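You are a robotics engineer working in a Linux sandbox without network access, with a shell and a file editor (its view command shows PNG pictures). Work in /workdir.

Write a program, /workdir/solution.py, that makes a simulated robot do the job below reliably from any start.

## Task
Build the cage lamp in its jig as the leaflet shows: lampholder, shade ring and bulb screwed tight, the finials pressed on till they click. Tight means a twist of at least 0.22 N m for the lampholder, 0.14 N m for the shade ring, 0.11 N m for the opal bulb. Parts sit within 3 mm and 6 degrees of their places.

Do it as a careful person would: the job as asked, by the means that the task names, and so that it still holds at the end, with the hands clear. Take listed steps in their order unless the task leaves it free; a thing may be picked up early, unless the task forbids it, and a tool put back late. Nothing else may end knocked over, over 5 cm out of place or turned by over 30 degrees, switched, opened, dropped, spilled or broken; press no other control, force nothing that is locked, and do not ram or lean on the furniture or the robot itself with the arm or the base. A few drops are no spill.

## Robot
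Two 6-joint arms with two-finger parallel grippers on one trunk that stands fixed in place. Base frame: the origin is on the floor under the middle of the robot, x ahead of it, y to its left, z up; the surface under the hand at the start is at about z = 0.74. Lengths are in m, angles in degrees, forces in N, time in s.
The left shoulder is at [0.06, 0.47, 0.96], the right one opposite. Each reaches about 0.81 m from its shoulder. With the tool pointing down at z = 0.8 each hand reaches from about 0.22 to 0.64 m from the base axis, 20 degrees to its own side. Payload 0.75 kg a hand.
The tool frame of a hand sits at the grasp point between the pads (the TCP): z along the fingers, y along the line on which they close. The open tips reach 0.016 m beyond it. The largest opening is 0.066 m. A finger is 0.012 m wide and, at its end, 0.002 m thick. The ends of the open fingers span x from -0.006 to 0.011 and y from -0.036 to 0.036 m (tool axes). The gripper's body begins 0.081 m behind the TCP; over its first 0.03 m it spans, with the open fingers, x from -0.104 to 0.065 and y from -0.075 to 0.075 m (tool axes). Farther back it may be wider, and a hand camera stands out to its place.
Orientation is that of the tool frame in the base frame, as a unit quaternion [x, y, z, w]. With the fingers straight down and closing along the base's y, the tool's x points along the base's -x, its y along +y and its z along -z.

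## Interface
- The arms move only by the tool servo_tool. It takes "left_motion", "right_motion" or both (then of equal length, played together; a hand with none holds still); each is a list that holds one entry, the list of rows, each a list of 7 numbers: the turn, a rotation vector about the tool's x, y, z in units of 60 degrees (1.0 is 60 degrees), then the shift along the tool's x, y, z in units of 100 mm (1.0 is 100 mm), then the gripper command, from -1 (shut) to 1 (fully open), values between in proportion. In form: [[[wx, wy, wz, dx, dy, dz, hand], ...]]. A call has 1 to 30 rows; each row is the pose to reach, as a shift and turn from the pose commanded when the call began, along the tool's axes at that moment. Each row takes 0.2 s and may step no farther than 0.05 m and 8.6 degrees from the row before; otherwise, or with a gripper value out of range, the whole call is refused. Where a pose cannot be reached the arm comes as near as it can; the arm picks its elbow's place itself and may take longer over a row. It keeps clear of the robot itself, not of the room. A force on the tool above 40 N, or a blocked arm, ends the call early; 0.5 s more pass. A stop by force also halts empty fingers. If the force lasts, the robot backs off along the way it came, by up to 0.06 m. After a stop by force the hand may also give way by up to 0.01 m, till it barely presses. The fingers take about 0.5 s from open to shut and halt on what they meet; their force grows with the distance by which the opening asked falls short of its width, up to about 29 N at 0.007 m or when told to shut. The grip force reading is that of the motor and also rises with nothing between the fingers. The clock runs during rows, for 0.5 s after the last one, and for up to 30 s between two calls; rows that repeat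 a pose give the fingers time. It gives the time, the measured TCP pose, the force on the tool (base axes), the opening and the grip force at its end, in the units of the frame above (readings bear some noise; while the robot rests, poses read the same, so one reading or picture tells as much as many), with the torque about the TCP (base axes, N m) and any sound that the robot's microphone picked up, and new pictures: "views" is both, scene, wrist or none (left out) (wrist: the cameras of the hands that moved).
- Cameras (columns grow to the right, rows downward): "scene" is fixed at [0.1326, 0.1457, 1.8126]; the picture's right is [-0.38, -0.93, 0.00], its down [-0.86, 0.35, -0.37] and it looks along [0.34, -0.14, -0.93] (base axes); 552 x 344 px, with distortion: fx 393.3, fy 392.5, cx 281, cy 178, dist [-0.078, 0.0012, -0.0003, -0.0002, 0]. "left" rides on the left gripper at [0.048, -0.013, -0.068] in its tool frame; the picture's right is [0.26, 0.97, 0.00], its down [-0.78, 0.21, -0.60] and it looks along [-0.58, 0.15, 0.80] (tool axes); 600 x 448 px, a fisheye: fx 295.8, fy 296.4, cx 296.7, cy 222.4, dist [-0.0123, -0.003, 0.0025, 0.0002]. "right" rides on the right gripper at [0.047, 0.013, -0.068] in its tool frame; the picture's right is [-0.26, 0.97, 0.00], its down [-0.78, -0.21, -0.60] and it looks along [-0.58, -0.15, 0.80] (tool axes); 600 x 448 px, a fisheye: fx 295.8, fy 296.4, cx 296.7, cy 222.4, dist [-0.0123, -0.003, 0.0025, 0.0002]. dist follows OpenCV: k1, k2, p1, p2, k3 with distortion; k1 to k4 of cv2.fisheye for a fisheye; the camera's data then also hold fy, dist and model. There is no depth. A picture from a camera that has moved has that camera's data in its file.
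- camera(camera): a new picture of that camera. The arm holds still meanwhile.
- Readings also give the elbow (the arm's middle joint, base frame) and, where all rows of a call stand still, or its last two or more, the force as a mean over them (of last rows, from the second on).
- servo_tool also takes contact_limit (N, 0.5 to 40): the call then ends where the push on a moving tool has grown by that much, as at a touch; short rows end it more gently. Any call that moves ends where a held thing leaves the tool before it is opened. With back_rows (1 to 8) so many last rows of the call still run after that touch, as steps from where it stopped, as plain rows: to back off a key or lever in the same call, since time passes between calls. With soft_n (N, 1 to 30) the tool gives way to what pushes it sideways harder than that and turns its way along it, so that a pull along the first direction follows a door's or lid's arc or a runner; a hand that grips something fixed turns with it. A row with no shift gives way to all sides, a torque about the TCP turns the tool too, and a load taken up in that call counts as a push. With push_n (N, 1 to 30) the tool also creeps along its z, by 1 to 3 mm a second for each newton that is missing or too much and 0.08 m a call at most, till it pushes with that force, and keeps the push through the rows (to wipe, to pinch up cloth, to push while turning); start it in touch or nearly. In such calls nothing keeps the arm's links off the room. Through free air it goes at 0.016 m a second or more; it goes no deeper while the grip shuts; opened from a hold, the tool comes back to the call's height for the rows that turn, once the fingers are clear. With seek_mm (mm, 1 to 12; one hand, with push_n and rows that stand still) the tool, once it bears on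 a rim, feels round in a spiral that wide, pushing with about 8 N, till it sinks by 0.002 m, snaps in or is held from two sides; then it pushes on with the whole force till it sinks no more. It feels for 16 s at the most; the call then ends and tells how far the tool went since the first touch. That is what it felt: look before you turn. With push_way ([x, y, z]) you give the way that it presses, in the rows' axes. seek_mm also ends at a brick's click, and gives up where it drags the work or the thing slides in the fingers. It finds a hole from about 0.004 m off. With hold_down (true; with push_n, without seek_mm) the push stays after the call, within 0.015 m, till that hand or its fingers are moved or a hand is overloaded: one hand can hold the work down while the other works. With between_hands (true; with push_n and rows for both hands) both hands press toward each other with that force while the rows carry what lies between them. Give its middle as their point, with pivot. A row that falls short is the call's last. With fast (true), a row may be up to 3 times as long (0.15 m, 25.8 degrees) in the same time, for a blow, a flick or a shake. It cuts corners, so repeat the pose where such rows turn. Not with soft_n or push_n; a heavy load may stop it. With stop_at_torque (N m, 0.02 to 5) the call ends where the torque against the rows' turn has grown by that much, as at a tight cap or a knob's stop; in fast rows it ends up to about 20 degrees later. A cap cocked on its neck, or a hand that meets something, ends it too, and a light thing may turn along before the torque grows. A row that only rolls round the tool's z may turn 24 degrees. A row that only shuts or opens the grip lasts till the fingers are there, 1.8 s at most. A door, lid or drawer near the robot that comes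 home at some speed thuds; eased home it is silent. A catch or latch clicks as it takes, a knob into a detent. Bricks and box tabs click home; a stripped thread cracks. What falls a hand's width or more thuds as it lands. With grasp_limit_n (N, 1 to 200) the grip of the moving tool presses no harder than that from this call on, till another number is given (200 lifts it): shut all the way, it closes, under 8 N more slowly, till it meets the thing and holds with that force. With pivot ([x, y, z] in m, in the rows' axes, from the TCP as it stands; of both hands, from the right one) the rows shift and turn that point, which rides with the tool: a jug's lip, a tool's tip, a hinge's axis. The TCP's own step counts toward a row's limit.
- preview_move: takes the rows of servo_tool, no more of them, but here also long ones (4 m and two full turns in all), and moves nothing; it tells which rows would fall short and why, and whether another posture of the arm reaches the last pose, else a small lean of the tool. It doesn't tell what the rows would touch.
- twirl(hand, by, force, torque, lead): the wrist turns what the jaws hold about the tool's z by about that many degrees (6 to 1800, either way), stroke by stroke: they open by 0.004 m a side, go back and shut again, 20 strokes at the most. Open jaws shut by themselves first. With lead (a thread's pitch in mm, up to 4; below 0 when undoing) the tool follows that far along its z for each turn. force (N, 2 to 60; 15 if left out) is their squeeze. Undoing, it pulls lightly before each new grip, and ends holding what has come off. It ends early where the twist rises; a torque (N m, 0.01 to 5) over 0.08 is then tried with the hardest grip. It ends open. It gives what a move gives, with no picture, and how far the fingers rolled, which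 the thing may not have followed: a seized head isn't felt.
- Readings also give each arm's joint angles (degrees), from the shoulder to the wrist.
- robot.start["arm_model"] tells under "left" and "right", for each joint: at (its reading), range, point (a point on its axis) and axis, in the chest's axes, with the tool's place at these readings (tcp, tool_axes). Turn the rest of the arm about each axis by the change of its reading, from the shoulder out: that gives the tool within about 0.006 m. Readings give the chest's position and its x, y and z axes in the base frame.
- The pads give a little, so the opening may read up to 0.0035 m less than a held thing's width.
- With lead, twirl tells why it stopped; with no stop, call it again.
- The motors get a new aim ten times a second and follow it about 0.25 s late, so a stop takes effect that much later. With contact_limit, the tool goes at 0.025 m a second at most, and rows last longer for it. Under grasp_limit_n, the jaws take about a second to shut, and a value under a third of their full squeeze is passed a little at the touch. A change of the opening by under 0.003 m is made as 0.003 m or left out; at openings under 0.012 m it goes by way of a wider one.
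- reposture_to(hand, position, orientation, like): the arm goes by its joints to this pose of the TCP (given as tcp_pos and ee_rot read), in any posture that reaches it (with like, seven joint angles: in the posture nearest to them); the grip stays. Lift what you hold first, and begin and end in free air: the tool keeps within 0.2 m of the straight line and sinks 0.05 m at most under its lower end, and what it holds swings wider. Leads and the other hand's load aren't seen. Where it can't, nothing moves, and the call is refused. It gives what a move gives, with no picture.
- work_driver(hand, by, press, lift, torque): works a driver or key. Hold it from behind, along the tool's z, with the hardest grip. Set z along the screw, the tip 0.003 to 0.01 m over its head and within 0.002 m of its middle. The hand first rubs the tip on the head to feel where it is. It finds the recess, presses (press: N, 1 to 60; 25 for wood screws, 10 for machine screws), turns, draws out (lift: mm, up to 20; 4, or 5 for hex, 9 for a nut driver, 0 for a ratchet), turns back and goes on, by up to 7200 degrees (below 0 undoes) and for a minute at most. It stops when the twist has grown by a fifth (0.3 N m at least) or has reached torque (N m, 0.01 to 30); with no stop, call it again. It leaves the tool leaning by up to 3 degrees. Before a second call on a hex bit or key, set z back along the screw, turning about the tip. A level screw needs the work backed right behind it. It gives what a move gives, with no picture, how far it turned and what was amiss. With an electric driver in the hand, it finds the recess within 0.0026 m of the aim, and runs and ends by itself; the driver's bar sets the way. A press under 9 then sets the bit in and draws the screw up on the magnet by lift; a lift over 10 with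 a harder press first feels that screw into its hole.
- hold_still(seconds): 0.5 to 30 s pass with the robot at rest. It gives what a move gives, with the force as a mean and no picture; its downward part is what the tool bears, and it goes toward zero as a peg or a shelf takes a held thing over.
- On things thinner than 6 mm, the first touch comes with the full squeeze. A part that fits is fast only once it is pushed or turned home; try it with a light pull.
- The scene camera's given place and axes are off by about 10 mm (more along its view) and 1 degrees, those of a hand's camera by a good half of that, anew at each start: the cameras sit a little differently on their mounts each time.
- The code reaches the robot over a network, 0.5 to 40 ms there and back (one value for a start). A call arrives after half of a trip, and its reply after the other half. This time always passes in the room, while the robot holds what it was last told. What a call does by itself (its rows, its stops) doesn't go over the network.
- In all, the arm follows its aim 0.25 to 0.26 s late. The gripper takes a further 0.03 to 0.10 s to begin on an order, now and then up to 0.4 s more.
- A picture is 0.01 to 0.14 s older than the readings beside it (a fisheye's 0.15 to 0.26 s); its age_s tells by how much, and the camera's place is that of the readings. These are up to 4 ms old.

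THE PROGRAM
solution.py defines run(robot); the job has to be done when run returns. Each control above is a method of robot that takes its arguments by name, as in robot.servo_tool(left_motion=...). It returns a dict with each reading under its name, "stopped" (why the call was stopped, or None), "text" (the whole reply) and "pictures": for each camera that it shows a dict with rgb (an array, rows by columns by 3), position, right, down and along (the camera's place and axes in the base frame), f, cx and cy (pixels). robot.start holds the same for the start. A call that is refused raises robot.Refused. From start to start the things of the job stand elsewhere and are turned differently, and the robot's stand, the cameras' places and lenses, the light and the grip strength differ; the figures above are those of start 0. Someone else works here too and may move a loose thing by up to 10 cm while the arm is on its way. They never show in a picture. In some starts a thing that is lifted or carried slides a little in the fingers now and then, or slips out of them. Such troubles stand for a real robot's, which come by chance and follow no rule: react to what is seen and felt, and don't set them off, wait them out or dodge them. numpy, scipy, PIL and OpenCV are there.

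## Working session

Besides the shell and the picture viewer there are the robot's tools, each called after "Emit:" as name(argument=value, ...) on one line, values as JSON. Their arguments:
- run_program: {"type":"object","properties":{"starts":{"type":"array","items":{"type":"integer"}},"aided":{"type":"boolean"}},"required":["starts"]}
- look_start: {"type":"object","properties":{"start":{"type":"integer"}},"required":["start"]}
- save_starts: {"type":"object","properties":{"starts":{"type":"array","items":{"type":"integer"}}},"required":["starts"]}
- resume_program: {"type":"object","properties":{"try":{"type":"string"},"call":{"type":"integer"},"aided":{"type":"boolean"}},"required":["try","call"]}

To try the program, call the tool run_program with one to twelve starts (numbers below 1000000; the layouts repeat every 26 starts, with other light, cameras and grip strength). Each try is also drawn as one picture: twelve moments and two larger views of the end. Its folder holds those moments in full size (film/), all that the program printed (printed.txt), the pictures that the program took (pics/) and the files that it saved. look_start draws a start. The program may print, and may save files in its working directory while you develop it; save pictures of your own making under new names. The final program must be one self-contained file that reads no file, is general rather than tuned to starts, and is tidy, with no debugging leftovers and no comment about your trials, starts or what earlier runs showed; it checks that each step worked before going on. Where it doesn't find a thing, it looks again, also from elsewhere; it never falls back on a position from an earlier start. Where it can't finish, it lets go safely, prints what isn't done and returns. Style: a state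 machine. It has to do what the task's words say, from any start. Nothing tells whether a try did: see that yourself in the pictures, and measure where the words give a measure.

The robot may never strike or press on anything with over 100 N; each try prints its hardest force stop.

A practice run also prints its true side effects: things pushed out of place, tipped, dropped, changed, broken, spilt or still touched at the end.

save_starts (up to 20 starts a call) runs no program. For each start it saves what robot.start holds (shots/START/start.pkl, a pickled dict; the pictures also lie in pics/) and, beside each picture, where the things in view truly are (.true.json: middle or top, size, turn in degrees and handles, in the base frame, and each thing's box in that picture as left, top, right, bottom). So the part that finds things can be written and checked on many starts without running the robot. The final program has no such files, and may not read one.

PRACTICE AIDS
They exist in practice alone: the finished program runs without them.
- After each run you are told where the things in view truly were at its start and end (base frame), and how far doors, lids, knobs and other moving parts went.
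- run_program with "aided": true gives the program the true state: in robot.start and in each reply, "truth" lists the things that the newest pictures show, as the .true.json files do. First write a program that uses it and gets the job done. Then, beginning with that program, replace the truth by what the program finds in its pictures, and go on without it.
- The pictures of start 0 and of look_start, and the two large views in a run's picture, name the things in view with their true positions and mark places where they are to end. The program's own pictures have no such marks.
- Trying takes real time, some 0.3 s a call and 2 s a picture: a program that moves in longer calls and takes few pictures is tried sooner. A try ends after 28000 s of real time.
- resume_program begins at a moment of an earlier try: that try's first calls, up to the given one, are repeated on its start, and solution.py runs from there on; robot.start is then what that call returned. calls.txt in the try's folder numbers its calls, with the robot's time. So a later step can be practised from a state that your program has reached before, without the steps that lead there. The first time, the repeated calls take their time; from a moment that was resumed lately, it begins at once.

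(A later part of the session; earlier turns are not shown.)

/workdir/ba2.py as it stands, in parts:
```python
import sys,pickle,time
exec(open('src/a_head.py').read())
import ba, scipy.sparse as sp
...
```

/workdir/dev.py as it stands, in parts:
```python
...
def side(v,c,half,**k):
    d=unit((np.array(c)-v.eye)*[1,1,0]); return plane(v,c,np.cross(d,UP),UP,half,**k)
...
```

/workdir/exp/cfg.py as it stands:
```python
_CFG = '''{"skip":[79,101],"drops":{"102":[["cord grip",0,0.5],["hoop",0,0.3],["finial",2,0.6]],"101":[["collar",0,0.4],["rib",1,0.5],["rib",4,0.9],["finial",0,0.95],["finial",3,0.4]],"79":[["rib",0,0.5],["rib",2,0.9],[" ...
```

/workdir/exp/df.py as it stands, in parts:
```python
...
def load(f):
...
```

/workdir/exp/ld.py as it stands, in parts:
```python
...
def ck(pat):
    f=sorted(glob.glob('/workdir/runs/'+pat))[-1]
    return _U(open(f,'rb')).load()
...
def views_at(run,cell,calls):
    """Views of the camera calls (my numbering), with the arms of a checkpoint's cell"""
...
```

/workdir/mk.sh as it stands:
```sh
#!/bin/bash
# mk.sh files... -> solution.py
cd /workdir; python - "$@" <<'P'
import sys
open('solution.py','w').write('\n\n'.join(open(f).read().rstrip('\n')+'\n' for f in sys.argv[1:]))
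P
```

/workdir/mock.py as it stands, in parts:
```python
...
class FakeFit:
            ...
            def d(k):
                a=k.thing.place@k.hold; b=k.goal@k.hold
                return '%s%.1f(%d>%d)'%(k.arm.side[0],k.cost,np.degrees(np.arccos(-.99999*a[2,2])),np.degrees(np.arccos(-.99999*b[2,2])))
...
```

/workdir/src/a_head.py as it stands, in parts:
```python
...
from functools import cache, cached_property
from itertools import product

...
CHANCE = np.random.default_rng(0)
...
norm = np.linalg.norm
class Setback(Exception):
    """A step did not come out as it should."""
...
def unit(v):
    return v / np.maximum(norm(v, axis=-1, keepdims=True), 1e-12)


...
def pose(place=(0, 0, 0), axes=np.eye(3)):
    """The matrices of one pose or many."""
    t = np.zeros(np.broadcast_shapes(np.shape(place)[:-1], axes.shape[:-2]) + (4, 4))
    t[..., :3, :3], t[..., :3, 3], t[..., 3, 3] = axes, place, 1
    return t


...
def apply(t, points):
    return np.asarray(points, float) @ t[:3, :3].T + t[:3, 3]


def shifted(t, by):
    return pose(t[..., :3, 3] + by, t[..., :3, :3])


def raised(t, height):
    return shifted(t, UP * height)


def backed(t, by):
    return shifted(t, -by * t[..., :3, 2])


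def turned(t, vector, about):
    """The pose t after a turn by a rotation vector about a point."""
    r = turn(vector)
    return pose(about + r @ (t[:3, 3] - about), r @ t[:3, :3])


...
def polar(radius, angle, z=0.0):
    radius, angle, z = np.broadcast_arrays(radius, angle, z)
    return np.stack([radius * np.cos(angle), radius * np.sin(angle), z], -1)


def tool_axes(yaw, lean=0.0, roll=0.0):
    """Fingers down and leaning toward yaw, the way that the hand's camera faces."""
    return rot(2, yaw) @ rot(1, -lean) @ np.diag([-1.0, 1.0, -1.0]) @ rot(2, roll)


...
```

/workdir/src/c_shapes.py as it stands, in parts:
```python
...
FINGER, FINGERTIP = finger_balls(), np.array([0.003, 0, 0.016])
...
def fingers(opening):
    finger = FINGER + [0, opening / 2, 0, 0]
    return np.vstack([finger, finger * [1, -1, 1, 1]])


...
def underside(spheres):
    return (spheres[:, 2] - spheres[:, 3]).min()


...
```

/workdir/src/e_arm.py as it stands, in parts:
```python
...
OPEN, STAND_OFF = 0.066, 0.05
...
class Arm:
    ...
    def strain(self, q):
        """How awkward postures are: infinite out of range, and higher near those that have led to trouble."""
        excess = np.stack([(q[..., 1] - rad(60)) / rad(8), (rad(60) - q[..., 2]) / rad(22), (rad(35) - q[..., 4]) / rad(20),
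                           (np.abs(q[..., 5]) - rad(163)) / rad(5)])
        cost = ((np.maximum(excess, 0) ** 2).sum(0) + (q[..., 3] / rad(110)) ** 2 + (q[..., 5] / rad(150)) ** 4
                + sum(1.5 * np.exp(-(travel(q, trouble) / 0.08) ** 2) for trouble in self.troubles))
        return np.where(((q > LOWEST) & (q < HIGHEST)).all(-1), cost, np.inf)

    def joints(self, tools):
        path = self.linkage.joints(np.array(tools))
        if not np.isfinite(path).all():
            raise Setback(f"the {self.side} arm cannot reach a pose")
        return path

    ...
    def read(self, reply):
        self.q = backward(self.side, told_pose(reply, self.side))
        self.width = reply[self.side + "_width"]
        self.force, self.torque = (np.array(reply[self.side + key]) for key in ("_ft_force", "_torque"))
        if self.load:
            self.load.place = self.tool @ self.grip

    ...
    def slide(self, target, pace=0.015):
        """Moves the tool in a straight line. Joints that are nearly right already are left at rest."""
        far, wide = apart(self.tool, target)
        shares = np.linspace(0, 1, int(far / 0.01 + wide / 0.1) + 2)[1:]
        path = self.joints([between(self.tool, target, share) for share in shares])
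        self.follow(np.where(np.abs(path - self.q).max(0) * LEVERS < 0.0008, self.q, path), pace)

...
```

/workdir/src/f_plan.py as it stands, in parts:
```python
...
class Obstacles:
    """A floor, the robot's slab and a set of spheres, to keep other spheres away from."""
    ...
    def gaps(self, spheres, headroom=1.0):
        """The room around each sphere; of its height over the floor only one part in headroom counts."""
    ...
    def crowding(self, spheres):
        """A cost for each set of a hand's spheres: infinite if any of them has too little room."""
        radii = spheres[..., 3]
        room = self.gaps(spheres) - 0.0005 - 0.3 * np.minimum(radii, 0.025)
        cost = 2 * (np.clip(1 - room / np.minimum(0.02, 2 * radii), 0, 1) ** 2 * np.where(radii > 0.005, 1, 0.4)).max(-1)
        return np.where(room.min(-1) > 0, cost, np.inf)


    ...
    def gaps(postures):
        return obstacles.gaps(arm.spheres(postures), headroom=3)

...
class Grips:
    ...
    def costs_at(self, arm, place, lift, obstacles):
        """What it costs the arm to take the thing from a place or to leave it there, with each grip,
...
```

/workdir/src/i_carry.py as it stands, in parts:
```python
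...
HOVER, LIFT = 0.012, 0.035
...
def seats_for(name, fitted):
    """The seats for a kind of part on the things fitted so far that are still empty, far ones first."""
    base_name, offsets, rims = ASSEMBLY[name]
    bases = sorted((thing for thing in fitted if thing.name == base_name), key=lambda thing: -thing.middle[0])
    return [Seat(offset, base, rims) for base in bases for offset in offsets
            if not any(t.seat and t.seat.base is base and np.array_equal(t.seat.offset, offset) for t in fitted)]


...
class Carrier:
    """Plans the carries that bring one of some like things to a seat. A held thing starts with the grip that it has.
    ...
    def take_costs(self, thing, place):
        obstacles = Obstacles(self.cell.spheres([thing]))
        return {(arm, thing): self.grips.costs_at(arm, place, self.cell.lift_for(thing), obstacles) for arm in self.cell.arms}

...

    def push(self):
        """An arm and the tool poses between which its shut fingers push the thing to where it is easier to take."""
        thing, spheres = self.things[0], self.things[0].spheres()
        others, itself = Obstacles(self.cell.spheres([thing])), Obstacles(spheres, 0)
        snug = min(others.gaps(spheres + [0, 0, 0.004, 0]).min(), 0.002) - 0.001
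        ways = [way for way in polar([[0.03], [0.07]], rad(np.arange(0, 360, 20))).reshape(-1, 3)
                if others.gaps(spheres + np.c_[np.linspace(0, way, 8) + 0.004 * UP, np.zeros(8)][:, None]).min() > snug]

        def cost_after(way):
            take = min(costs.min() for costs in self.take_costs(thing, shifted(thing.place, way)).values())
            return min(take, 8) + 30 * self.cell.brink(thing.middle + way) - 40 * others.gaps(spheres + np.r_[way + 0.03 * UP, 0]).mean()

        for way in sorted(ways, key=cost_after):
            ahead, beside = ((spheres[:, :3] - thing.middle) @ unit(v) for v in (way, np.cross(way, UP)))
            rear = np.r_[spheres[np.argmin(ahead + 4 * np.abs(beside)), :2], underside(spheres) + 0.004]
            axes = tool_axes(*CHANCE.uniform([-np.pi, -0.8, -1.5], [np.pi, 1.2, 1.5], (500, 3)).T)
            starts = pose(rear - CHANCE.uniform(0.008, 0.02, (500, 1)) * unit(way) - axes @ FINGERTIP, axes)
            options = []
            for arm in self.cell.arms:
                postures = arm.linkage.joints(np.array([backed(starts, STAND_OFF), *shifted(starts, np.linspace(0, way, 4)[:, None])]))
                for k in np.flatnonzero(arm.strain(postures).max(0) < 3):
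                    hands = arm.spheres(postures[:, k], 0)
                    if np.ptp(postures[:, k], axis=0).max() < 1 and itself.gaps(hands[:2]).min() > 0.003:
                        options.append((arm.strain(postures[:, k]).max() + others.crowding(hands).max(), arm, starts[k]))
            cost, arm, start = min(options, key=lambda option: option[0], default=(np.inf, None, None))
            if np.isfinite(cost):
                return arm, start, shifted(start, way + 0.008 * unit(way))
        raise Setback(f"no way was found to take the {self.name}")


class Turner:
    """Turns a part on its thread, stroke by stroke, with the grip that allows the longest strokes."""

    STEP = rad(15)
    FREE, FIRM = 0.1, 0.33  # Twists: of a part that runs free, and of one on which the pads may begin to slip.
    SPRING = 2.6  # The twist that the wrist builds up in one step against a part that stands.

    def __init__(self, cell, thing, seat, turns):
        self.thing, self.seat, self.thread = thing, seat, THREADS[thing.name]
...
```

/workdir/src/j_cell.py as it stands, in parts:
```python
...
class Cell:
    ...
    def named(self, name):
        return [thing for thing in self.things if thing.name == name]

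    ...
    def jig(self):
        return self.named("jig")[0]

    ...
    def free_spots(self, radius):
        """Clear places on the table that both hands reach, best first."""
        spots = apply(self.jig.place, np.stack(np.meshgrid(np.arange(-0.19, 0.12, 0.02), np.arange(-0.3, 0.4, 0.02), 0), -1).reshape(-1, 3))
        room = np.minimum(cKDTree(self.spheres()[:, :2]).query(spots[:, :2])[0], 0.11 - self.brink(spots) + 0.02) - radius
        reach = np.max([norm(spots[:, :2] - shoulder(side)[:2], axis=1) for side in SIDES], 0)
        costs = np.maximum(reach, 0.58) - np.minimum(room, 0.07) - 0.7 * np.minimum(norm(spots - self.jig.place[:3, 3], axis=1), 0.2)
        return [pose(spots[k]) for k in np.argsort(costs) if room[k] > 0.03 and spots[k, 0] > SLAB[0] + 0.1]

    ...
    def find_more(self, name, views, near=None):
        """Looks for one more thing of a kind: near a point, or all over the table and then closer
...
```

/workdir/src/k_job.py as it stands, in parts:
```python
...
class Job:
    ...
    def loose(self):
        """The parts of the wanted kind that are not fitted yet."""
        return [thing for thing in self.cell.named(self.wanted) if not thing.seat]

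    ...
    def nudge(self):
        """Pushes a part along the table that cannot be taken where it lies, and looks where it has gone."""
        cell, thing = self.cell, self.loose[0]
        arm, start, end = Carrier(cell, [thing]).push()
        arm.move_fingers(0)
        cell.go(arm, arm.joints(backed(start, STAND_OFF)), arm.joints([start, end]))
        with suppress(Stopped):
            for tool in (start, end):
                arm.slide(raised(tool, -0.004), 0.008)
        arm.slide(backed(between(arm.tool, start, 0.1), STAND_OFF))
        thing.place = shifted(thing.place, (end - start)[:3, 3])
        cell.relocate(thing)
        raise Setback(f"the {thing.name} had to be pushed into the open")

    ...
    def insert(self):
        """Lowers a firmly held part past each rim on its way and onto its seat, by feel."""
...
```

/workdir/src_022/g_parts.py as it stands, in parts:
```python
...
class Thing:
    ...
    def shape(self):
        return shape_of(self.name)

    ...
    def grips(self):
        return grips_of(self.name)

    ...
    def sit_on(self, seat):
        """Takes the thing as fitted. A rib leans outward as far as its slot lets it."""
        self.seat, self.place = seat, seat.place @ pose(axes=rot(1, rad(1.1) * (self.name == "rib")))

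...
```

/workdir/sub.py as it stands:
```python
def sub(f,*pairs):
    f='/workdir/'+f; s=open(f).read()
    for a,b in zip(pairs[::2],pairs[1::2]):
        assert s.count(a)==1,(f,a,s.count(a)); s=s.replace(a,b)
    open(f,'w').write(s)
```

```bash
cd /workdir; export OMP_NUM_THREADS=1; cp -r src src_ctx14; cat > /tmp/e.py <<'E'
s=open('/workdir/src/i_carry.py').read()
a=s.index('    def push(self):'); b=s.index('class Turner:')
new='''    def push(self):
        """An arm, the tool poses between which its shut fingers push the thing to where it is easier to take,
        and where that should leave the thing."""
        cell, thing, count = self.cell, self.things[0], 5000
        spheres, tips, spot = thing.spheres(), fingers(0), cell.free_spots(0.03)[0][:3, 3]
        others, itself = Obstacles(cell.spheres([thing])), Obstacles(spheres, 0)
        snug = min(others.gaps(spheres + [0, 0, 0.004, 0]).min(), 0.002) - 0.001
        points = spheres[CHANCE.integers(len(spheres), size=count), :3] if thing.shape.radius > 0.04 else np.tile(thing.middle, (count, 1))
        ways = polar(CHANCE.uniform(0.02, 0.08, count), CHANCE.uniform(-np.pi, np.pi, count))
        axes = tool_axes(*CHANCE.uniform([-2, -0.6, -1.6], [2, 1.1, 1.6], (count, 3)).T)
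        run_ups = (CHANCE.uniform(0.008, 0.02, (count, 1)) + thing.shape.radius * (thing.shape.radius < 0.04)) * unit(ways)
        starts = pose(points - run_ups - axes @ FINGERTIP, axes)
        starts[:, 2, 3] = underside(spheres) + 0.002 - (axes[:, 2] @ tips[:, :3].T - tips[:, 3]).min(1)
        levers = (points - thing.middle) * [1, 1, 0]
        swerves = np.cross(levers, ways) / (spheres[:, :2].var(0).sum() + (levers ** 2).sum(1, keepdims=True))

        def after(k, share=1.0):
            return shifted(turned(thing.place, share * swerves[k], points[k]), share * ways[k])

        options = []
        for arm in cell.arms:
            postures = arm.linkage.joints(np.array([backed(starts, STAND_OFF), *(shifted(starts, share * (run_ups + ways)) for share in (0, 0.5, 1))]))
            strains = arm.strain(postures).max(0)
            reached = np.flatnonzero((strains < 4) & (np.ptp(postures, axis=0).max(-1) < 1))[:1200]
            hands = arm.spheres(postures[:, reached], 0)
            costs = strains[reached] + others.crowding(hands).max(0)
            options += [(0.2 * cost + 20 * norm(apply(after(k), thing.shape.middle) - spot), arm, k) for k, cost, room in
                        zip(reached, costs, itself.gaps(hands[:2]).min((0, 2))) if room > 0.003 and np.isfinite(cost)]
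        free = (option for option in sorted(options, key=lambda option: option[0])
                if all(others.gaps(thing.spheres(raised(after(option[2], share), 0.004))).min() > snug for share in np.linspace(0, 1, 7)))
        rated = [(cost + min(8, *(costs.min() for costs in self.take_costs(thing, after(k)).values())), arm, k) for cost, arm, k in islice(free, 20)]
        if not rated:
            raise Setback(f"no way was found to take the {self.name}")
        _, arm, k = min(rated, key=lambda option: option[0])
        return arm, starts[k], shifted(starts[k], run_ups[k] + ways[k]), after(k)


'''
open('/workdir/src/i_carry.py','w').write(s[:a]+new+s[b:])
from sub import sub
sub('src/a_head.py','from itertools import product','from itertools import islice, product')
sub('src/k_job.py','arm, start, end = Carrier(cell, [thing]).push()','arm, start, end, place = Carrier(cell, [thing]).push()',
 '        thing.place = shifted(thing.place, (end - start)[:3, 3])\n','        thing.place = place\n')
E
PYTHONPATH=. python /tmp/e.py
cat > exp/push.py <<'E'
import sys; sys.path.insert(0,'/workdir/exp')
from df import *
for kind in sys.argv[1:]:
    for f in sorted(glob.glob('/workdir/v/drop/%s_*'%kind)):
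        job,t=load(f); c=job.cell; t0=time.time(); s=f[:-4].split('/')[-1]
        take=lambda: min(v.min() for v in Carrier(c,[t]).takes.values())
        if np.isfinite(take()): continue
        s+='(%.0f,%.0f)'%tuple(1e3*(t.middle-c.jig.middle)[:2])
        if kind=='rib':
            for r in c.named('rib'):
                if r is not t and not r.seat: r.sit_on(seats_for('rib',c.fitted)[0])
            if np.isfinite(take()): print(s,'ok when last',flush=True); continue
        for k in range(4):
            try: arm,a,b,p=Carrier(c,[t]).push()
            except Setback: s+=' NOPUSH'; break
            t.place=p
            s+=' %s%d(%.0f,%.0f)>%.1f'%(arm.side[0],np.degrees(np.arccos(-a[2,2])),*(1e3*(t.middle-c.jig.middle)[:2]),take())
            if np.isfinite(take()): break
        print(s+'/%.0fs'%(time.time()-t0),flush=True)
E
sleep 100; cat v/pm1.txt v/mock/50.txt v/mock/1.txt | cut -c1-400; timeout 200 python exp/push.py rib
```

```text
The lamp is built.
50 [ 0.42 -0.05] cpu 99 sim 886 calls 318 pics 116  fini:r0.4(12>12)* [tidy 5s] fini:r0.0(12>12)* cord:r0.4(23>24) coll:r0.3(0>0) hub:r0.0(12>12) lamp:r0.0(12>12) [choose 4s] slee:r0.8(24>24) shad:r0.2(12>12) bulb:r3.2(17>95) rib:l3.1(62>30)+r0.0(33>36) rib:l3.2(53>56) rib:l1.1(45>44) rib:l2.7(41>8)+r0.0(2>0) rib:l2.6(14>12) rib:l2.8(37>27)+r0.0(2>0) hoop:r0.3(8>12) [bring 7s] fini:r0.9(30>28) fin
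   routes 89, 39s, slow: 4s/0.022/3/1.3 2s/0.022/-1/0.0 7s/0.022/3/1.4 2s/0.022/-1/0.0 3s/0.022/3/1.5 2s/0.022/3/1.3 3s/0.022/-1/0.0 2s/0.022/-1/0.0 3s/0.022/2/1.4
The lamp is built.
1 [0.51 0.05] cpu 99 sim 838 calls 297 pics 113  cord:r1.2(40>40) coll:l0.8(24>24) hub:l2.1(30>30) lamp:r1.9(40>40) slee:l0.9(24>24) shad:r2.6(40>40) [choose 5s] bulb:r2.0(27>52) rib:l3.4(49>50) rib:l3.4(45>48) rib:l2.2(55>56) rib:l3.4(37>47)+r0.0(42>40) rib:l2.6(52>51) [fetch 9s] [bring 19s] rib:l3.1(33>50)+r0.0(46>44) hoop:r4.4(40>40) fini:l1.5(40>39) fini:l3.7(48>46) [choose 5s] fini:l0.6(24>24
   routes 90, 47s, slow: 3s/0.022/3/1.3 4s/0.022/-1/0.0 4s/0.022/3/1.3 5s/0.022/-1/0.0 5s/0.022/-1/0.0 5s/0.018/-1/0.0 5s/0.008/3/1.6 2s/0.022/2/1.4 5s/0.022/3/1.4
The lamp is built.
8 [0.42 0.04] cpu 87 sim 872 calls 305 pics 111  fini:l0.0(12>12)* [tidy 7s] cord:r1.2(24>24) coll:l1.4(12>12) hub:l0.7(30>30) lamp:r0.9(30>30) slee:r0.7(30>30) shad:r1.2(30>30) bulb:r2.0(34>48) rib:l3.0(49>52) rib:l1.8(37>40) rib:l1.4(45>44) rib:l2.0(37>40) rib:l0.9(45>44) rib:l3.3(62>54)+r0.0(32>30) hoop:r1.0(30>30) fini:l0.2(24>23) fini:r1.2(40>40) fini:l0.3(24>23) fini:l1.5(36>35) fini:l1.3(40
   routes 92, 32s, slow: 4s/0.022/3/1.2 4s/0.022/3/1.4 2s/0.022/2/1.7 3s/0.022/3/1.7 3s/0.022/-1/0.0 2s/0.022/3/1.8 1s/0.022/-1/0.0 1s/0.022/-1/0.0 2s/0.018/-1/0.0
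The lamp is built.
23 [ 0.47 -0.1 ] cpu 77 sim 869 calls 318 pics 120  fini:r0.7(24>24)* [tidy 5s] cord:r0.1(0>0) coll:r0.4(12>12) hub:r0.1(12>12) lamp:r2.1(18>72) slee:r1.0(24>24) shad:r0.2(12>12) bulb:r4.5(20>72) rib:l3.1(59>33)+r0.0(33>36) rib:l3.1(45>49)+r0.0(48>47) rib:l0.8(42>41) rib:l2.7(41>21)+r0.0(14>12) rib:l2.9(41>40)+r0.0(32>30) rib:l2.8(33>21)+r0.0(26>24) hoop:r0.2(8>0) fini:r0.2(24>23) fini:r1.1(30>28)
   routes 87, 23s, slow: 3s/0.022/3/1.4 2s/0.022/3/1.8 2s/0.022/-1/0.0 2s/0.022/3/1.9
The lamp is built.
50 [ 0.42 -0.05] cpu 99 sim 886 calls 318 pics 116  fini:r0.4(12>12)* [tidy 5s] fini:r0.0(12>12)* cord:r0.4(23>24) coll:r0.3(0>0) hub:r0.0(12>12) lamp:r0.0(12>12) [choose 4s] slee:r0.8(24>24) shad:r0.2(12>12) bulb:r3.2(17>95) rib:l3.1(62>30)+r0.0(33>36) rib:l3.2(53>56) rib:l1.1(45>44) rib:l2.7(41>8)+r0.0(2>0) rib:l2.6(14>12) rib:l2.8(37>27)+r0.0(2>0) hoop:r0.3(8>12) [bring 7s] fini:r0.9(30>28) fin
   routes 89, 39s, slow: 4s/0.022/3/1.3 2s/0.022/-1/0.0 7s/0.022/3/1.4 2s/0.022/-1/0.0 3s/0.022/3/1.5 2s/0.022/3/1.3 3s/0.022/-1/0.0 2s/0.022/-1/0.0 3s/0.022/2/1.4
The lamp is built.
1 [0.51 0.05] cpu 99 sim 838 calls 297 pics 113  cord:r1.2(40>40) coll:l0.8(24>24) hub:l2.1(30>30) lamp:r1.9(40>40) slee:l0.9(24>24) shad:r2.6(40>40) [choose 5s] bulb:r2.0(27>52) rib:l3.4(49>50) rib:l3.4(45>48) rib:l2.2(55>56) rib:l3.4(37>47)+r0.0(42>40) rib:l2.6(52>51) [fetch 9s] [bring 19s] rib:l3.1(33>50)+r0.0(46>44) hoop:r4.4(40>40) fini:l1.5(40>39) fini:l3.7(48>46) [choose 5s] fini:l0.6(24>24
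   routes 90, 47s, slow: 3s/0.022/3/1.3 4s/0.022/-1/0.0 4s/0.022/3/1.3 5s/0.022/-1/0.0 5s/0.022/-1/0.0 5s/0.018/-1/0.0 5s/0.008/3/1.6 2s/0.022/2/1.4 5s/0.022/3/1.4
rib_0_4_2(161,174) ok when last
rib_1_1_1(103,-73) NOPUSH/0s
rib_1_1_2(101,327) ok when last
rib_1_1_3(127,283) ok when last
rib_1_4_1(147,220) ok when last
rib_50_4_1(102,81) ok when last
rib_50_4_3(111,156) ok when last
rib_7_1_0(44,114) NOPUSH/1s
rib_7_1_1(126,403) ok when last
rib_7_4_1(90,226) ok when last
rib_7_4_2(85,11) NOPUSH/1s
rib_7_4_3(139,257) NOPUSH/0s
rib_8_1_2(85,-35) NOPUSH/3s
rib_8_1_3(201,139) ok when last
```

```bash
cd /workdir; export OMP_NUM_THREADS=1; (timeout 280 python exp/push.py finial sleeve > v/p1.txt 2>&1 &); cat > /tmp/t.py <<'E'
import sys; sys.path.insert(0,'/workdir/exp')
from df import *
for f in 'rib_1_1_1 rib_7_1_0 rib_7_4_2 rib_7_4_3 rib_8_1_2'.split():
    job,thing=load('/workdir/v/drop/%s.pkl'%f); cell=job.cell; count=20000
    for r in cell.named('rib'):
        if r is not thing and not r.seat: r.sit_on(seats_for('rib',cell.fitted)[0])
    spheres,tips=thing.spheres(),fingers(0); others=Obstacles(cell.spheres([thing]))
    points = spheres[CHANCE.integers(len(spheres), size=count), :3]
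    an=CHANCE.uniform([-2, -0.6, -1.6], [2, 1.5, 1.6], (count, 3)); axes = tool_axes(*an.T)
    starts = pose(points - axes @ FINGERTIP, axes)
    starts[:, 2, 3] = underside(spheres) + 0.002 - (axes[:, 2] @ tips[:, :3].T - tips[:, 3]).min(1)
    for arm in cell.arms:
        q=arm.linkage.joints(starts); st=arm.strain(q); k=np.flatnonzero(st<6)
        if not len(k): print(f,arm.side,'none'); continue
        cr=others.crowding(arm.spheres(q[k],0)); ok=k[np.isfinite(cr)]
        print(f,arm.side,'und %.4f'%underside(spheres),len(k),len(ok),(st[ok]<4).sum(),np.degrees(np.percentile(an[ok,1],[0,50,100])).round() if len(ok) else '', np.round(st[ok].min(),1) if len(ok) else '')
E
python /tmp/t.py
```

```text
rib_1_1_1 left und 0.7384 246 0 0  
rib_1_1_1 right und 0.7384 1900 0 0  
rib_7_1_0 left und 0.7384 1251 0 0  
rib_7_1_0 right und 0.7384 3817 0 0  
rib_7_4_2 left und 0.7384 25 0 0  
rib_7_4_2 right und 0.7384 6165 0 0  
rib_7_4_3 left und 0.7384 1749 0 0  
rib_7_4_3 right und 0.7384 8 0 0  
rib_8_1_2 left und 0.7384 5122 0 0  
rib_8_1_2 right und 0.7384 6498 0 0  
```

```bash
cd /workdir; export OMP_NUM_THREADS=1; pkill -f push.py; python - <<'E'
from sub import sub
sub('src/i_carry.py','starts[:, 2, 3] = underside(spheres) + 0.002 -','starts[:, 2, 3] = underside(spheres) + 0.004 -')
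sub('src/k_job.py','arm.slide(raised(tool, -0.004), 0.008)','arm.slide(raised(tool, -0.003), 0.008)')
E
(timeout 250 python exp/push.py finial sleeve > v/p1.txt 2>&1 &); timeout 250 python exp/push.py rib | grep -v "when last"; cat v/p1.txt
```

```text
rib_1_1_1(103,-73) r29(75,-78)>inf NOPUSH/1s
rib_7_1_0(44,114) NOPUSH/1s
rib_7_4_2(85,11) r28(89,31)>inf r32(82,26)>inf NOPUSH/3s
rib_7_4_3(139,257) NOPUSH/0s
rib_8_1_2(85,-35) r48(90,-40)>inf r28(104,-43)>4.9/6s
finial_1_4_0(121,-9) NOPUSH/0s
finial_50_1_0(-83,-24) NOPUSH/3s
finial_50_1_1(-105,-57) r31(-54,-87)>inf r29(-36,-136)>0.6/8s
```

```bash
cd /workdir; export OMP_NUM_THREADS=1; pkill -f push.py; cat > /tmp/e.py <<'E'
s=open('/workdir/src/i_carry.py').read()
a=s.index('    def push(self):'); b=s.index('class Turner:')
new='''
class Pusher:
    """Plans a push with shut fingers that brings a thing nearer to the open table."""

    def __init__(self, cell, thing):
        self.cell, self.thing, self.spheres = cell, thing, thing.spheres()
        self.others, self.itself = Obstacles(cell.spheres([thing])), Obstacles(self.spheres, 0)
        self.long = thing.shape.radius > 0.04

    def after(self, point, way):
        """The thing's pose once a point of it has been pushed by way."""
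        lever = (point - self.thing.middle) * [1, 1, 0]
        swerve = np.cross(lever, way) / (self.spheres[:, :2].var(0).sum() + lever @ lever)
        return shifted(turned(self.thing.place, swerve, point), way)

    def room(self, point, way):
        return min(self.others.gaps(self.thing.spheres(raised(self.after(point, share * way), 0.004))).min()
                   for share in np.linspace(0, 1, 7))

    def stroke(self, point, way):
        """The cost, the arm and the first and last tool pose of the best way to make a push; None if there is none."""
        tips, axes = fingers(0), tool_axes(*CHANCE.uniform([-2.2, -0.5, -1.7], [2.2, 1.3, 1.7], (1500, 3)).T)
        run_ups = (CHANCE.uniform(0.008, 0.02, (1500, 1)) + (0 if self.long else self.thing.shape.radius)) * unit(way)
        starts = pose(point - run_ups - axes @ FINGERTIP, axes)
        starts[:, 2, 3] = underside(self.spheres) + 0.004 - (axes[:, 2] @ tips[:, :3].T - tips[:, 3]).min(1)
        stages = np.array([backed(starts, STAND_OFF), *(shifted(starts, share * (run_ups + way)) for share in (0, 0.5, 1))])
        options = []
        for arm in self.cell.arms:
            postures = arm.linkage.joints(stages)
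            costs = np.where(np.ptp(postures, axis=0).max(-1) < 1, arm.strain(postures).max(0), np.inf)
            for number, stage in enumerate(postures):
                hands = arm.spheres(stage[costs < 8], 0)
                early_touch = self.itself.gaps(hands).min(-1) < 0.003 if number < 2 else False
                costs[costs < 8] += np.where(early_touch, np.inf, self.others.crowding(hands) / 2)
            options += [(costs[k], arm, stages[1, k], stages[-1, k]) for k in np.flatnonzero(costs < 8)]
        return min(options, key=lambda option: option[0], default=None)

    def plan(self):
        """The arm, the first and last tool pose, and where the push should leave the thing."""
        cell, thing, spot = self.cell, self.thing, self.cell.free_spots(0.03)[0][:3, 3]
        points = CHANCE.choice(self.spheres[:, :3], 400) if self.long else [thing.middle] * 400
        snug = min(self.room(thing.middle, np.zeros(3)), 0.002) - 0.001
        pushes = [(point, way) for point, way in zip(points, polar(*CHANCE.uniform([0.02, -np.pi], [0.08, np.pi], (400, 2)).T))
                  if self.room(point, way) > snug][:60]
        options = []
        for distance, point, way in sorted(((norm(apply(self.after(*push), thing.shape.middle) - spot), *push) for push in pushes),
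                                           key=lambda push: push[0]):
            stroke, place = len(options) < 12 and self.stroke(point, way), self.after(point, way)
            if stroke:
                take = min(thing.grips.costs_at(arm, place, LIFT, self.others).min() for arm in cell.arms)
                options.append((0.2 * stroke[0] + 20 * distance + min(take, 8), *stroke[1:], place))
        if not options:
            raise Setback(f"no way was found to take the {thing.name}")
        return min(options, key=lambda option: option[0])[1:]


'''
open('/workdir/src/i_carry.py','w').write(s[:a]+new+s[b:])
from sub import sub
sub('src/a_head.py','from itertools import islice, product','from itertools import product')
sub('src/k_job.py','Carrier(cell, [thing]).push()','Pusher(cell, thing).plan()')
sub('exp/push.py','Carrier(c,[t]).push()','Pusher(c,t).plan()')
E
PYTHONPATH=. python /tmp/e.py
(timeout 150 python exp/push.py finial sleeve > v/p1.txt 2>&1 &); timeout 150 python exp/push.py rib | grep -v "when last"; cat v/p1.txt
```

```text
rib_1_1_1(103,-73) r42(41,-110)>4.4/3s
rib_7_1_0(44,114) r40(62,118)>inf NOPUSH/9s
rib_7_4_2(85,11) r27(78,20)>inf r38(85,56)>inf NOPUSH/21s
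rib_7_4_3(139,257) l32(131,222)>inf l34(141,209)>inf NOPUSH/8s
rib_8_1_2(85,-35) l37(65,-65)>inf r36(55,-94)>4.3/33s
finial_1_4_0(121,-9) NOPUSH/1s
```

```bash
cd /workdir; export OMP_NUM_THREADS=1; cat exp/ld.py exp/lean2.py; ls runs/022_start79/ck | grep -i "replan\|search" | head; ls runs/022_start102/ck | tail -12; cat v/p1.txt
```

```text
import sys; sys.path.insert(0,'/workdir')
from dev import *
import pickle as _pk
class _U(_pk.Unpickler):
    def persistent_load(s,p): return globals()[p[1]] if p[0]=='c' else None
def _vset(s,d): s.__dict__.update(d); s.rgb=np.asarray(s.picture['rgb'],np.float32)
View.__setstate__=_vset
def ck(pat):
    f=sorted(glob.glob('/workdir/runs/'+pat))[-1]
    return _U(open(f,'rb')).load()
import json as _js
def views_at(run,cell,calls):
    """Views of the camera calls (my numbering), with the arms of a checkpoint's cell"""
    cams=[int(l.split()[0]) for l in open('/workdir/runs/%s/log.txt'%run) if ' camera ' in l[:16]]
    files=sorted((f for f in glob.glob('/workdir/runs/%s/pics/*.json'%run) if not f.split('/')[-1].startswith('000')),key=lambda f:int(f.split('/')[-1].split('_')[0]))
    assert len(cams)==len(files),(len(cams),len(files)); V=[]
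    for n in calls:
        f=files[cams.index(n)]; p=_js.load(open(f)); p['rgb']=cv2.imread(f[:-4]+'png')[...,::-1].copy(); side=f[:-5].split('_')[-1]
        V.append(View([a for a in cell.arms if a.side==side][0],p))
    return V
for _n in ('lampholder', 'sleeve', 'shade ring', 'bulb'): SHAPES['x' + _n] = SHAPES[_n]
import sys; sys.path.insert(0,'/workdir/exp')
from lean import *
job,st=ck('022_start79/ck/0328*search_table*'); c=job.cell
cams=[int(l.split()[0]) for l in open('runs/022_start79/log.txt') if ' camera ' in l[:16]]; cams=[n for n in cams if 331<n<368]
V=views_at('022_start79',c,cams); known=c.spheres([t for t in c.things if t.name in ('jig','racks')]); V=[v.blanked(known) for v in V]
ch=Chart(V,(.28,-.45),(.74,.55))
vol=np.dstack([ch.map(WIRY,h) for h in np.arange(0,.16,.005)]); print(vol.max())
a=np.hstack([vol[...,:8].max(-1),vol[...,8:].max(-1)])
cv2.imwrite('v/a.png',cv2.resize(np.uint8(np.clip(a*500,0,255))[::-1,::-1],None,fx=2,fy=2,interpolation=cv2.INTER_NEAREST))
sp=c.spheres()
for g in ch.leaning_guesses('rib',8):
    s,p=try_guess('rib',g,freedom(.003,3,3,.003),V,sp); s2,p2=try_guess('rib',p,freedom(.002,3,3,.002),V,sp)
    print('  %.2f %.2f'%(s,s2),np.round(Thing('rib',g).middle*1e3),np.round(Thing('rib',p2).middle*1e3),np.round(p2[:3,2],2),np.round(p2[2,:3],2))
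0082_22_replan.pkl
0084_25_replan.pkl
0086_28_replan.pkl
0133_45_search.pkl
0150_53_replan.pkl
0155_57_replan.pkl
0164_58_search.pkl
0241_83_search.pkl
0286_99_search.pkl
0328_14_search_table.pkl
0806_59_recover.pkl
0806_60_choose.pkl
0806_61_recover.pkl
0806_62_choose.pkl
0806_63_recover.pkl
0806_64_choose.pkl
0806_65_recover.pkl
0806_66_choose.pkl
0806_67_recover.pkl
0806_68_choose.pkl
0806_69_finish.pkl
index.pkl
finial_1_4_0(121,-9) NOPUSH/1s
```

```bash
cd /workdir; export OMP_NUM_THREADS=1; cat > /tmp/t.py <<'E'
import sys; sys.path.insert(0,'/workdir/exp')
from ld import *
import time
job,st=ck('022_start79/ck/0155*replan*'); c=job.cell; arm=c.holder; t0=time.time()
car=Carrier(c,[arm.load]); plan=car.plan(seats_for('rib',c.fitted)[0]); print('both',[(p.arm.side,round(p.cost,1),bool(p.seat.base)) for p in plan],time.time()-t0,flush=True)
job,st=ck('022_start102/ck/0806_60*'); c=job.cell; t=job.loose[0]; print(np.round(1e3*(t.middle-c.jig.middle)),t.place[2,2])
for k in range(3):
    t0=time.time()
    try: arm,a,b,p=Pusher(c,t).plan()
    except Setback: print('nopush',time.time()-t0); break
    t.place=p; take=min(v.min() for v in Carrier(c,[t]).takes.values())
    print(arm.side,np.degrees(np.arccos(-a[2,2])),np.round(1e3*(t.middle-c.jig.middle)),take,time.time()-t0,flush=True)
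    if np.isfinite(take): break
job,st=ck('022_start79/ck/0328*search_table*'); c=job.cell
cams=[int(l.split()[0]) for l in open('runs/022_start79/log.txt') if ' camera ' in l[:16]]; cams=[n for n in cams if 331<n<368]
V=views_at('022_start79',c,cams); t0=time.time(); c.look_round=lambda s:[]
print(c.find_more('rib',V),np.round(c.things[-1].middle*1e3),c.things[-1].name,np.round(c.things[-1].place[:3,2],2),time.time()-t0)
t=c.things[-1]; t0=time.time(); plan=Carrier(c,[t]).plan(seats_for('rib',c.fitted)[0]); print([(p.arm.side,round(p.cost,1),bool(p.seat.base)) for p in plan],time.time()-t0)
E
timeout 250 python /tmp/t.py; cat v/p1.txt
```

```text
both [('left', np.float64(4.7), True)] 1.0936768054962158
[ 56. 137.  -8.] 1.0
left 19.438623032696523 [ 70. 164.  -8.] 0.31485530074573265 20.796369552612305
True [388.  79. 758.] rib [0.87 0.35 0.36] 11.600117206573486
[('left', np.float64(2.9), False), ('right', 0, True)] 0.8320460319519043
finial_1_4_0(121,-9) NOPUSH/1s
finial_50_1_0(-83,-24) r38(-95,-5)>inf r39(-113,-68)>inf r26(-148,-13)>inf r14(-157,30)>1.3/89s
finial_50_1_1(-105,-57) r43(-121,16)>1.7/9s
```

```bash
cd /workdir; pkill -f push.py; cat mkdev.sh; ./mkdev.sh '{}' && python -c "import ast;ast.parse(open('solution.py').read())"; grep -c drop_test solution.py; cp -r src src_023; df -h /workdir | tail -1
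```

```text
#!/bin/bash
# mkdev.sh 'cfg json' [extra files] -> solution.py with the recorder
cd /workdir; echo "_CFG = '''${1:-{\}}'''" > exp/cfg.py; shift; ./mk.sh src/[a-y]_*.py "$@" exp/cfg.py exp/rec.py; python -m py_compile solution.py
0
/dev/vda        252G  7.8G   74G  10% /
```

Emit:
run_program(starts=[105,123,111,114])

```text
start 105: the program ran to its end; ended at 2061 s after 904 calls; force stops 3, the hardest at 40 N; side effects: none; picture: runs/023_start105/film.png
truly, at the start (base frame, m): cord grip middle [0.625, -0.145, 0.793], turned -90.0 degrees; lamp collar middle [0.451, 0.327, 0.748], turned 3.0 degrees; slotted hub middle [0.627, 0.087, 0.76], turned -58.0 degrees; brass sleeve middle [0.423, 0.122, 0.765], turned -134.0 degrees; cage rib middle [0.573, 0.465, 0.847], turned 0.0 degrees; cage rib middle [0.573, 0.415, 0.847], turned 0.0 degrees; cage rib middle [0.573, 0.365, 0.847], turned 0.0 degrees; cage rib middle [0.573, 0.315, 0.847], turned 0.0 degrees; cage rib middle [0.573, 0.265, 0.847], turned 0.0 degrees; cage rib middle [0.573, 0.215, 0.847], turned 0.0 degrees; cage hoop middle [0.445, -0.301, 0.754], turned -85.0 degrees; lampholder middle [0.624, -0.211, 0.792], turned -86.0 degrees; shade ring middle [0.623, -0.282, 0.77], turned -92.0 degrees; opal bulb middle [0.402, -0.081, 0.762], turned 94.0 degrees; brass finial middle [0.441, 0.383, 0.748], turned 29.0 degrees; brass finial middle [0.363, 0.2, 0.748], turned -131.0 degrees
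truly, at the end (base frame, m): cord grip middle [0.52, 0.05, 0.801], turned -30.0 degrees; lamp collar middle [0.52, 0.05, 0.79], turned 32.0 degrees; slotted hub middle [0.52, 0.05, 0.818], turned 90.0 degrees; brass sleeve middle [0.52, 0.05, 0.849], turned -90.0 degrees; cage rib middle [0.581, 0.085, 0.905], turned 30.0 degrees; cage rib middle [0.52, 0.121, 0.905], turned 90.0 degrees; cage rib middle [0.52, -0.02, 0.905], turned -90.0 degrees; cage rib middle [0.46, 0.085, 0.905], turned 150.0 degrees; cage rib middle [0.459, 0.015, 0.905], turned -150.0 degrees; cage rib middle [0.581, 0.015, 0.905], turned -30.0 degrees; cage hoop middle [0.519, 0.05, 0.996], turned -90.0 degrees; lampholder middle [0.52, 0.05, 0.866], turned -32.0 degrees; shade ring middle [0.52, 0.05, 0.88], turned 149.0 degrees; opal bulb middle [0.52, 0.049, 0.92], turned -106.0 degrees; brass finial middle [0.52, 0.13, 1.007], turned 75.0 degrees; brass finial middle [0.589, 0.09, 1.007], turned -40.0 degrees
bring: the left arm stopped in row 5 (left hand): the force on the tool passed its limit at 40 N (the readings are from after the stop); the commanded pose is now the measured one
bring: the left arm stopped in row 4 (left hand): the force on the tool passed its limit at 40 N (the readings are from after the stop); the commanded pose is now the measured one
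bring: the left arm stopped in row 4 (left hand): the force on the tool passed its limit at 40 N (the readings are from after the stop); the commanded pose is now the measured one
back_off: the rib did not go in
back_off: the rib did not go in
back_off: the rib did not go in
back_off: the rib did not go in
fetch: the right arm did not get to its goal
The lamp is built.
ended at call 904 time 2060 fitted 20

start 123: the program ran to its end; ended at 2005 s after 888 calls; force stops 0; side effects: none; picture: runs/023_start123/film.png
truly, at the start (base frame, m): cord grip middle [0.625, -0.195, 0.793], turned -90.0 degrees; lamp collar middle [0.408, -0.016, 0.748], turned -92.0 degrees; slotted hub middle [0.508, -0.144, 0.76], turned -61.0 degrees; brass sleeve middle [0.444, 0.078, 0.765], turned 130.0 degrees; cage rib middle [0.573, 0.415, 0.847], turned 0.0 degrees; cage rib middle [0.573, 0.365, 0.847], turned 0.0 degrees; cage rib middle [0.573, 0.315, 0.847], turned 0.0 degrees; cage rib middle [0.573, 0.265, 0.847], turned 0.0 degrees; cage rib middle [0.573, 0.215, 0.847], turned 0.0 degrees; cage rib middle [0.573, 0.165, 0.847], turned 0.0 degrees; cage hoop middle [0.484, -0.321, 0.752], turned -90.0 degrees; lampholder middle [0.619, -0.244, 0.792], turned -91.0 degrees; shade ring middle [0.625, -0.325, 0.77], turned -90.0 degrees; opal bulb middle [0.625, -0.381, 0.796], turned -90.0 degrees; brass finial middle [0.448, 0.203, 0.748], turned -26.0 degrees; brass finial middle [0.456, 0.34, 0.748], turned -169.0 degrees
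truly, at the end (base frame, m): slotted hub middle [0.52, 0.0, 0.818], turned -90.0 degrees; brass sleeve middle [0.52, 0.0, 0.849], turned 87.0 degrees; cage rib middle [0.581, 0.035, 0.905], turned 30.0 degrees; cage rib middle [0.521, 0.07, 0.905], turned 90.0 degrees; cage rib middle [0.581, -0.035, 0.905], turned -30.0 degrees; cage rib middle [0.459, -0.035, 0.905], turned -150.0 degrees; cage rib middle [0.52, -0.07, 0.905], turned -90.0 degrees; cage rib middle [0.46, 0.035, 0.905], turned 150.0 degrees; cage hoop middle [0.52, 0.001, 0.996], turned -90.0 degrees; lampholder middle [0.52, 0.0, 0.866], turned -42.0 degrees; shade ring middle [0.52, 0.0, 0.88], turned -46.0 degrees; opal bulb middle [0.521, 0.001, 0.92], turned 45.0 degrees; brass finial middle [0.521, 0.079, 1.007], turned -71.0 degrees; brass finial middle [0.52, -0.079, 1.007], turned 115.0 degrees; brass finial middle [0.588, -0.04, 1.007], turned 69.0 degrees; brass finial middle [0.453, 0.039, 1.007], turned -116.0 degrees
back_off: the rib did not go in
back_off: the hoop did not go in
The lamp is built.
ended at call 888 time 2004 fitted 20

start 111: the program ran to its end; ended at 1747 s after 760 calls; force stops 0; side effects: none; picture: runs/023_start111/film.png
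truly, at the start (base frame, m): cord grip middle [0.625, -0.345, 0.793], turned -90.0 degrees; lamp collar middle [0.416, -0.217, 0.748], turned 66.0 degrees; slotted hub middle [0.679, -0.148, 0.76], turned -1.0 degrees; brass sleeve middle [0.346, -0.332, 0.765], turned -100.0 degrees; cage rib middle [0.573, 0.265, 0.847], turned 0.0 degrees; cage rib middle [0.573, 0.215, 0.847], turned 0.0 degrees; cage rib middle [0.573, 0.165, 0.847], turned 0.0 degrees; cage rib middle [0.573, 0.115, 0.847], turned 0.0 degrees; cage rib middle [0.573, 0.065, 0.847], turned 0.0 degrees; cage rib middle [0.573, 0.015, 0.847], turned 0.0 degrees; cage hoop middle [0.48, -0.472, 0.752], turned -87.0 degrees; lampholder middle [0.622, -0.399, 0.792], turned -84.0 degrees; shade ring middle [0.626, -0.477, 0.77], turned -91.0 degrees; opal bulb middle [0.591, -0.63, 0.762], turned 175.0 degrees; brass finial middle [0.365, 0.1, 0.748], turned -27.0 degrees; brass finial middle [0.737, 0.268, 0.748], turned 142.0 degrees
truly, at the end (base frame, m): slotted hub middle [0.52, -0.15, 0.818], turned -31.0 degrees; brass sleeve middle [0.52, -0.15, 0.849], turned -23.0 degrees; cage rib middle [0.581, -0.116, 0.905], turned 29.0 degrees; cage rib middle [0.521, -0.08, 0.905], turned 89.0 degrees; cage rib middle [0.46, -0.184, 0.905], turned -150.0 degrees; cage rib middle [0.46, -0.114, 0.905], turned 149.0 degrees; cage rib middle [0.519, -0.22, 0.905], turned -91.0 degrees; cage rib middle [0.581, -0.186, 0.905], turned -31.0 degrees; cage hoop middle [0.52, -0.151, 0.996], turned -151.0 degrees; lampholder middle [0.52, -0.15, 0.866], turned -46.0 degrees; shade ring middle [0.52, -0.15, 0.88], turned 166.0 degrees; opal bulb middle [0.52, -0.151, 0.92], turned -74.0 degrees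; brass finial middle [0.589, -0.111, 1.007], turned -26.0 degrees; brass finial middle [0.453, -0.188, 1.007], turned 163.0 degrees; brass finial middle [0.588, -0.19, 1.007], turned 93.0 degrees; brass finial middle [0.452, -0.11, 1.007], turned 28.0 degrees
grasp: the fingers missed the shade ring
The lamp is built.
ended at call 760 time 1747 fitted 20

start 114: the program ran to its end; ended at 1661 s after 760 calls; force stops 0; side effects: none; picture: runs/023_start114/film.png
truly, at the start (base frame, m): cord grip middle [0.475, -0.295, 0.793], turned -90.0 degrees; lamp collar middle [0.238, -0.053, 0.748], turned -164.0 degrees; slotted hub middle [0.493, -0.112, 0.76], turned 87.0 degrees; brass sleeve middle [0.356, -0.306, 0.765], turned 79.0 degrees; cage rib middle [0.423, 0.315, 0.847], turned 0.0 degrees; cage rib middle [0.423, 0.265, 0.847], turned 0.0 degrees; cage rib middle [0.423, 0.215, 0.847], turned 0.0 degrees; cage rib middle [0.423, 0.165, 0.847], turned 0.0 degrees; cage rib middle [0.423, 0.115, 0.847], turned 0.0 degrees; cage rib middle [0.423, 0.065, 0.847], turned 0.0 degrees; cage hoop middle [0.311, -0.445, 0.754], turned -91.0 degrees; lampholder middle [0.471, -0.358, 0.792], turned -88.0 degrees; shade ring middle [0.475, -0.425, 0.77], turned -90.0 degrees; opal bulb middle [0.345, -0.209, 0.762], turned -129.0 degrees; brass finial middle [0.451, 0.001, 0.748], turned 36.0 degrees; brass finial middle [0.246, 0.092, 0.748], turned 54.0 degrees
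truly, at the end (base frame, m): slotted hub middle [0.37, -0.1, 0.818], turned 90.0 degrees; brass sleeve middle [0.371, -0.1, 0.849], turned 165.0 degrees; cage rib middle [0.371, -0.03, 0.905], turned 90.0 degrees; cage rib middle [0.31, -0.064, 0.905], turned 150.0 degrees; cage rib middle [0.309, -0.135, 0.905], turned -151.0 degrees; cage rib middle [0.431, -0.136, 0.905], turned -30.0 degrees; cage rib middle [0.37, -0.17, 0.905], turned -90.0 degrees; cage rib middle [0.431, -0.065, 0.905], turned 30.0 degrees; cage hoop middle [0.37, -0.101, 0.996], turned 29.0 degrees; lampholder middle [0.37, -0.1, 0.866], turned -80.0 degrees; shade ring middle [0.37, -0.1, 0.88], turned -167.0 degrees; opal bulb middle [0.371, -0.101, 0.92], turned -62.0 degrees; brass finial middle [0.302, -0.14, 1.007], turned 79.0 degrees; brass finial middle [0.439, -0.141, 1.007], turned 124.0 degrees; brass finial middle [0.37, -0.179, 1.007], turned 119.0 degrees; brass finial middle [0.439, -0.061, 1.007], turned 151.0 degrees
align: the sleeve has slid in the fingers
grasp: the left arm lost the rib
The lamp is built.
ended at call 760 time 1661 fitted 20
```

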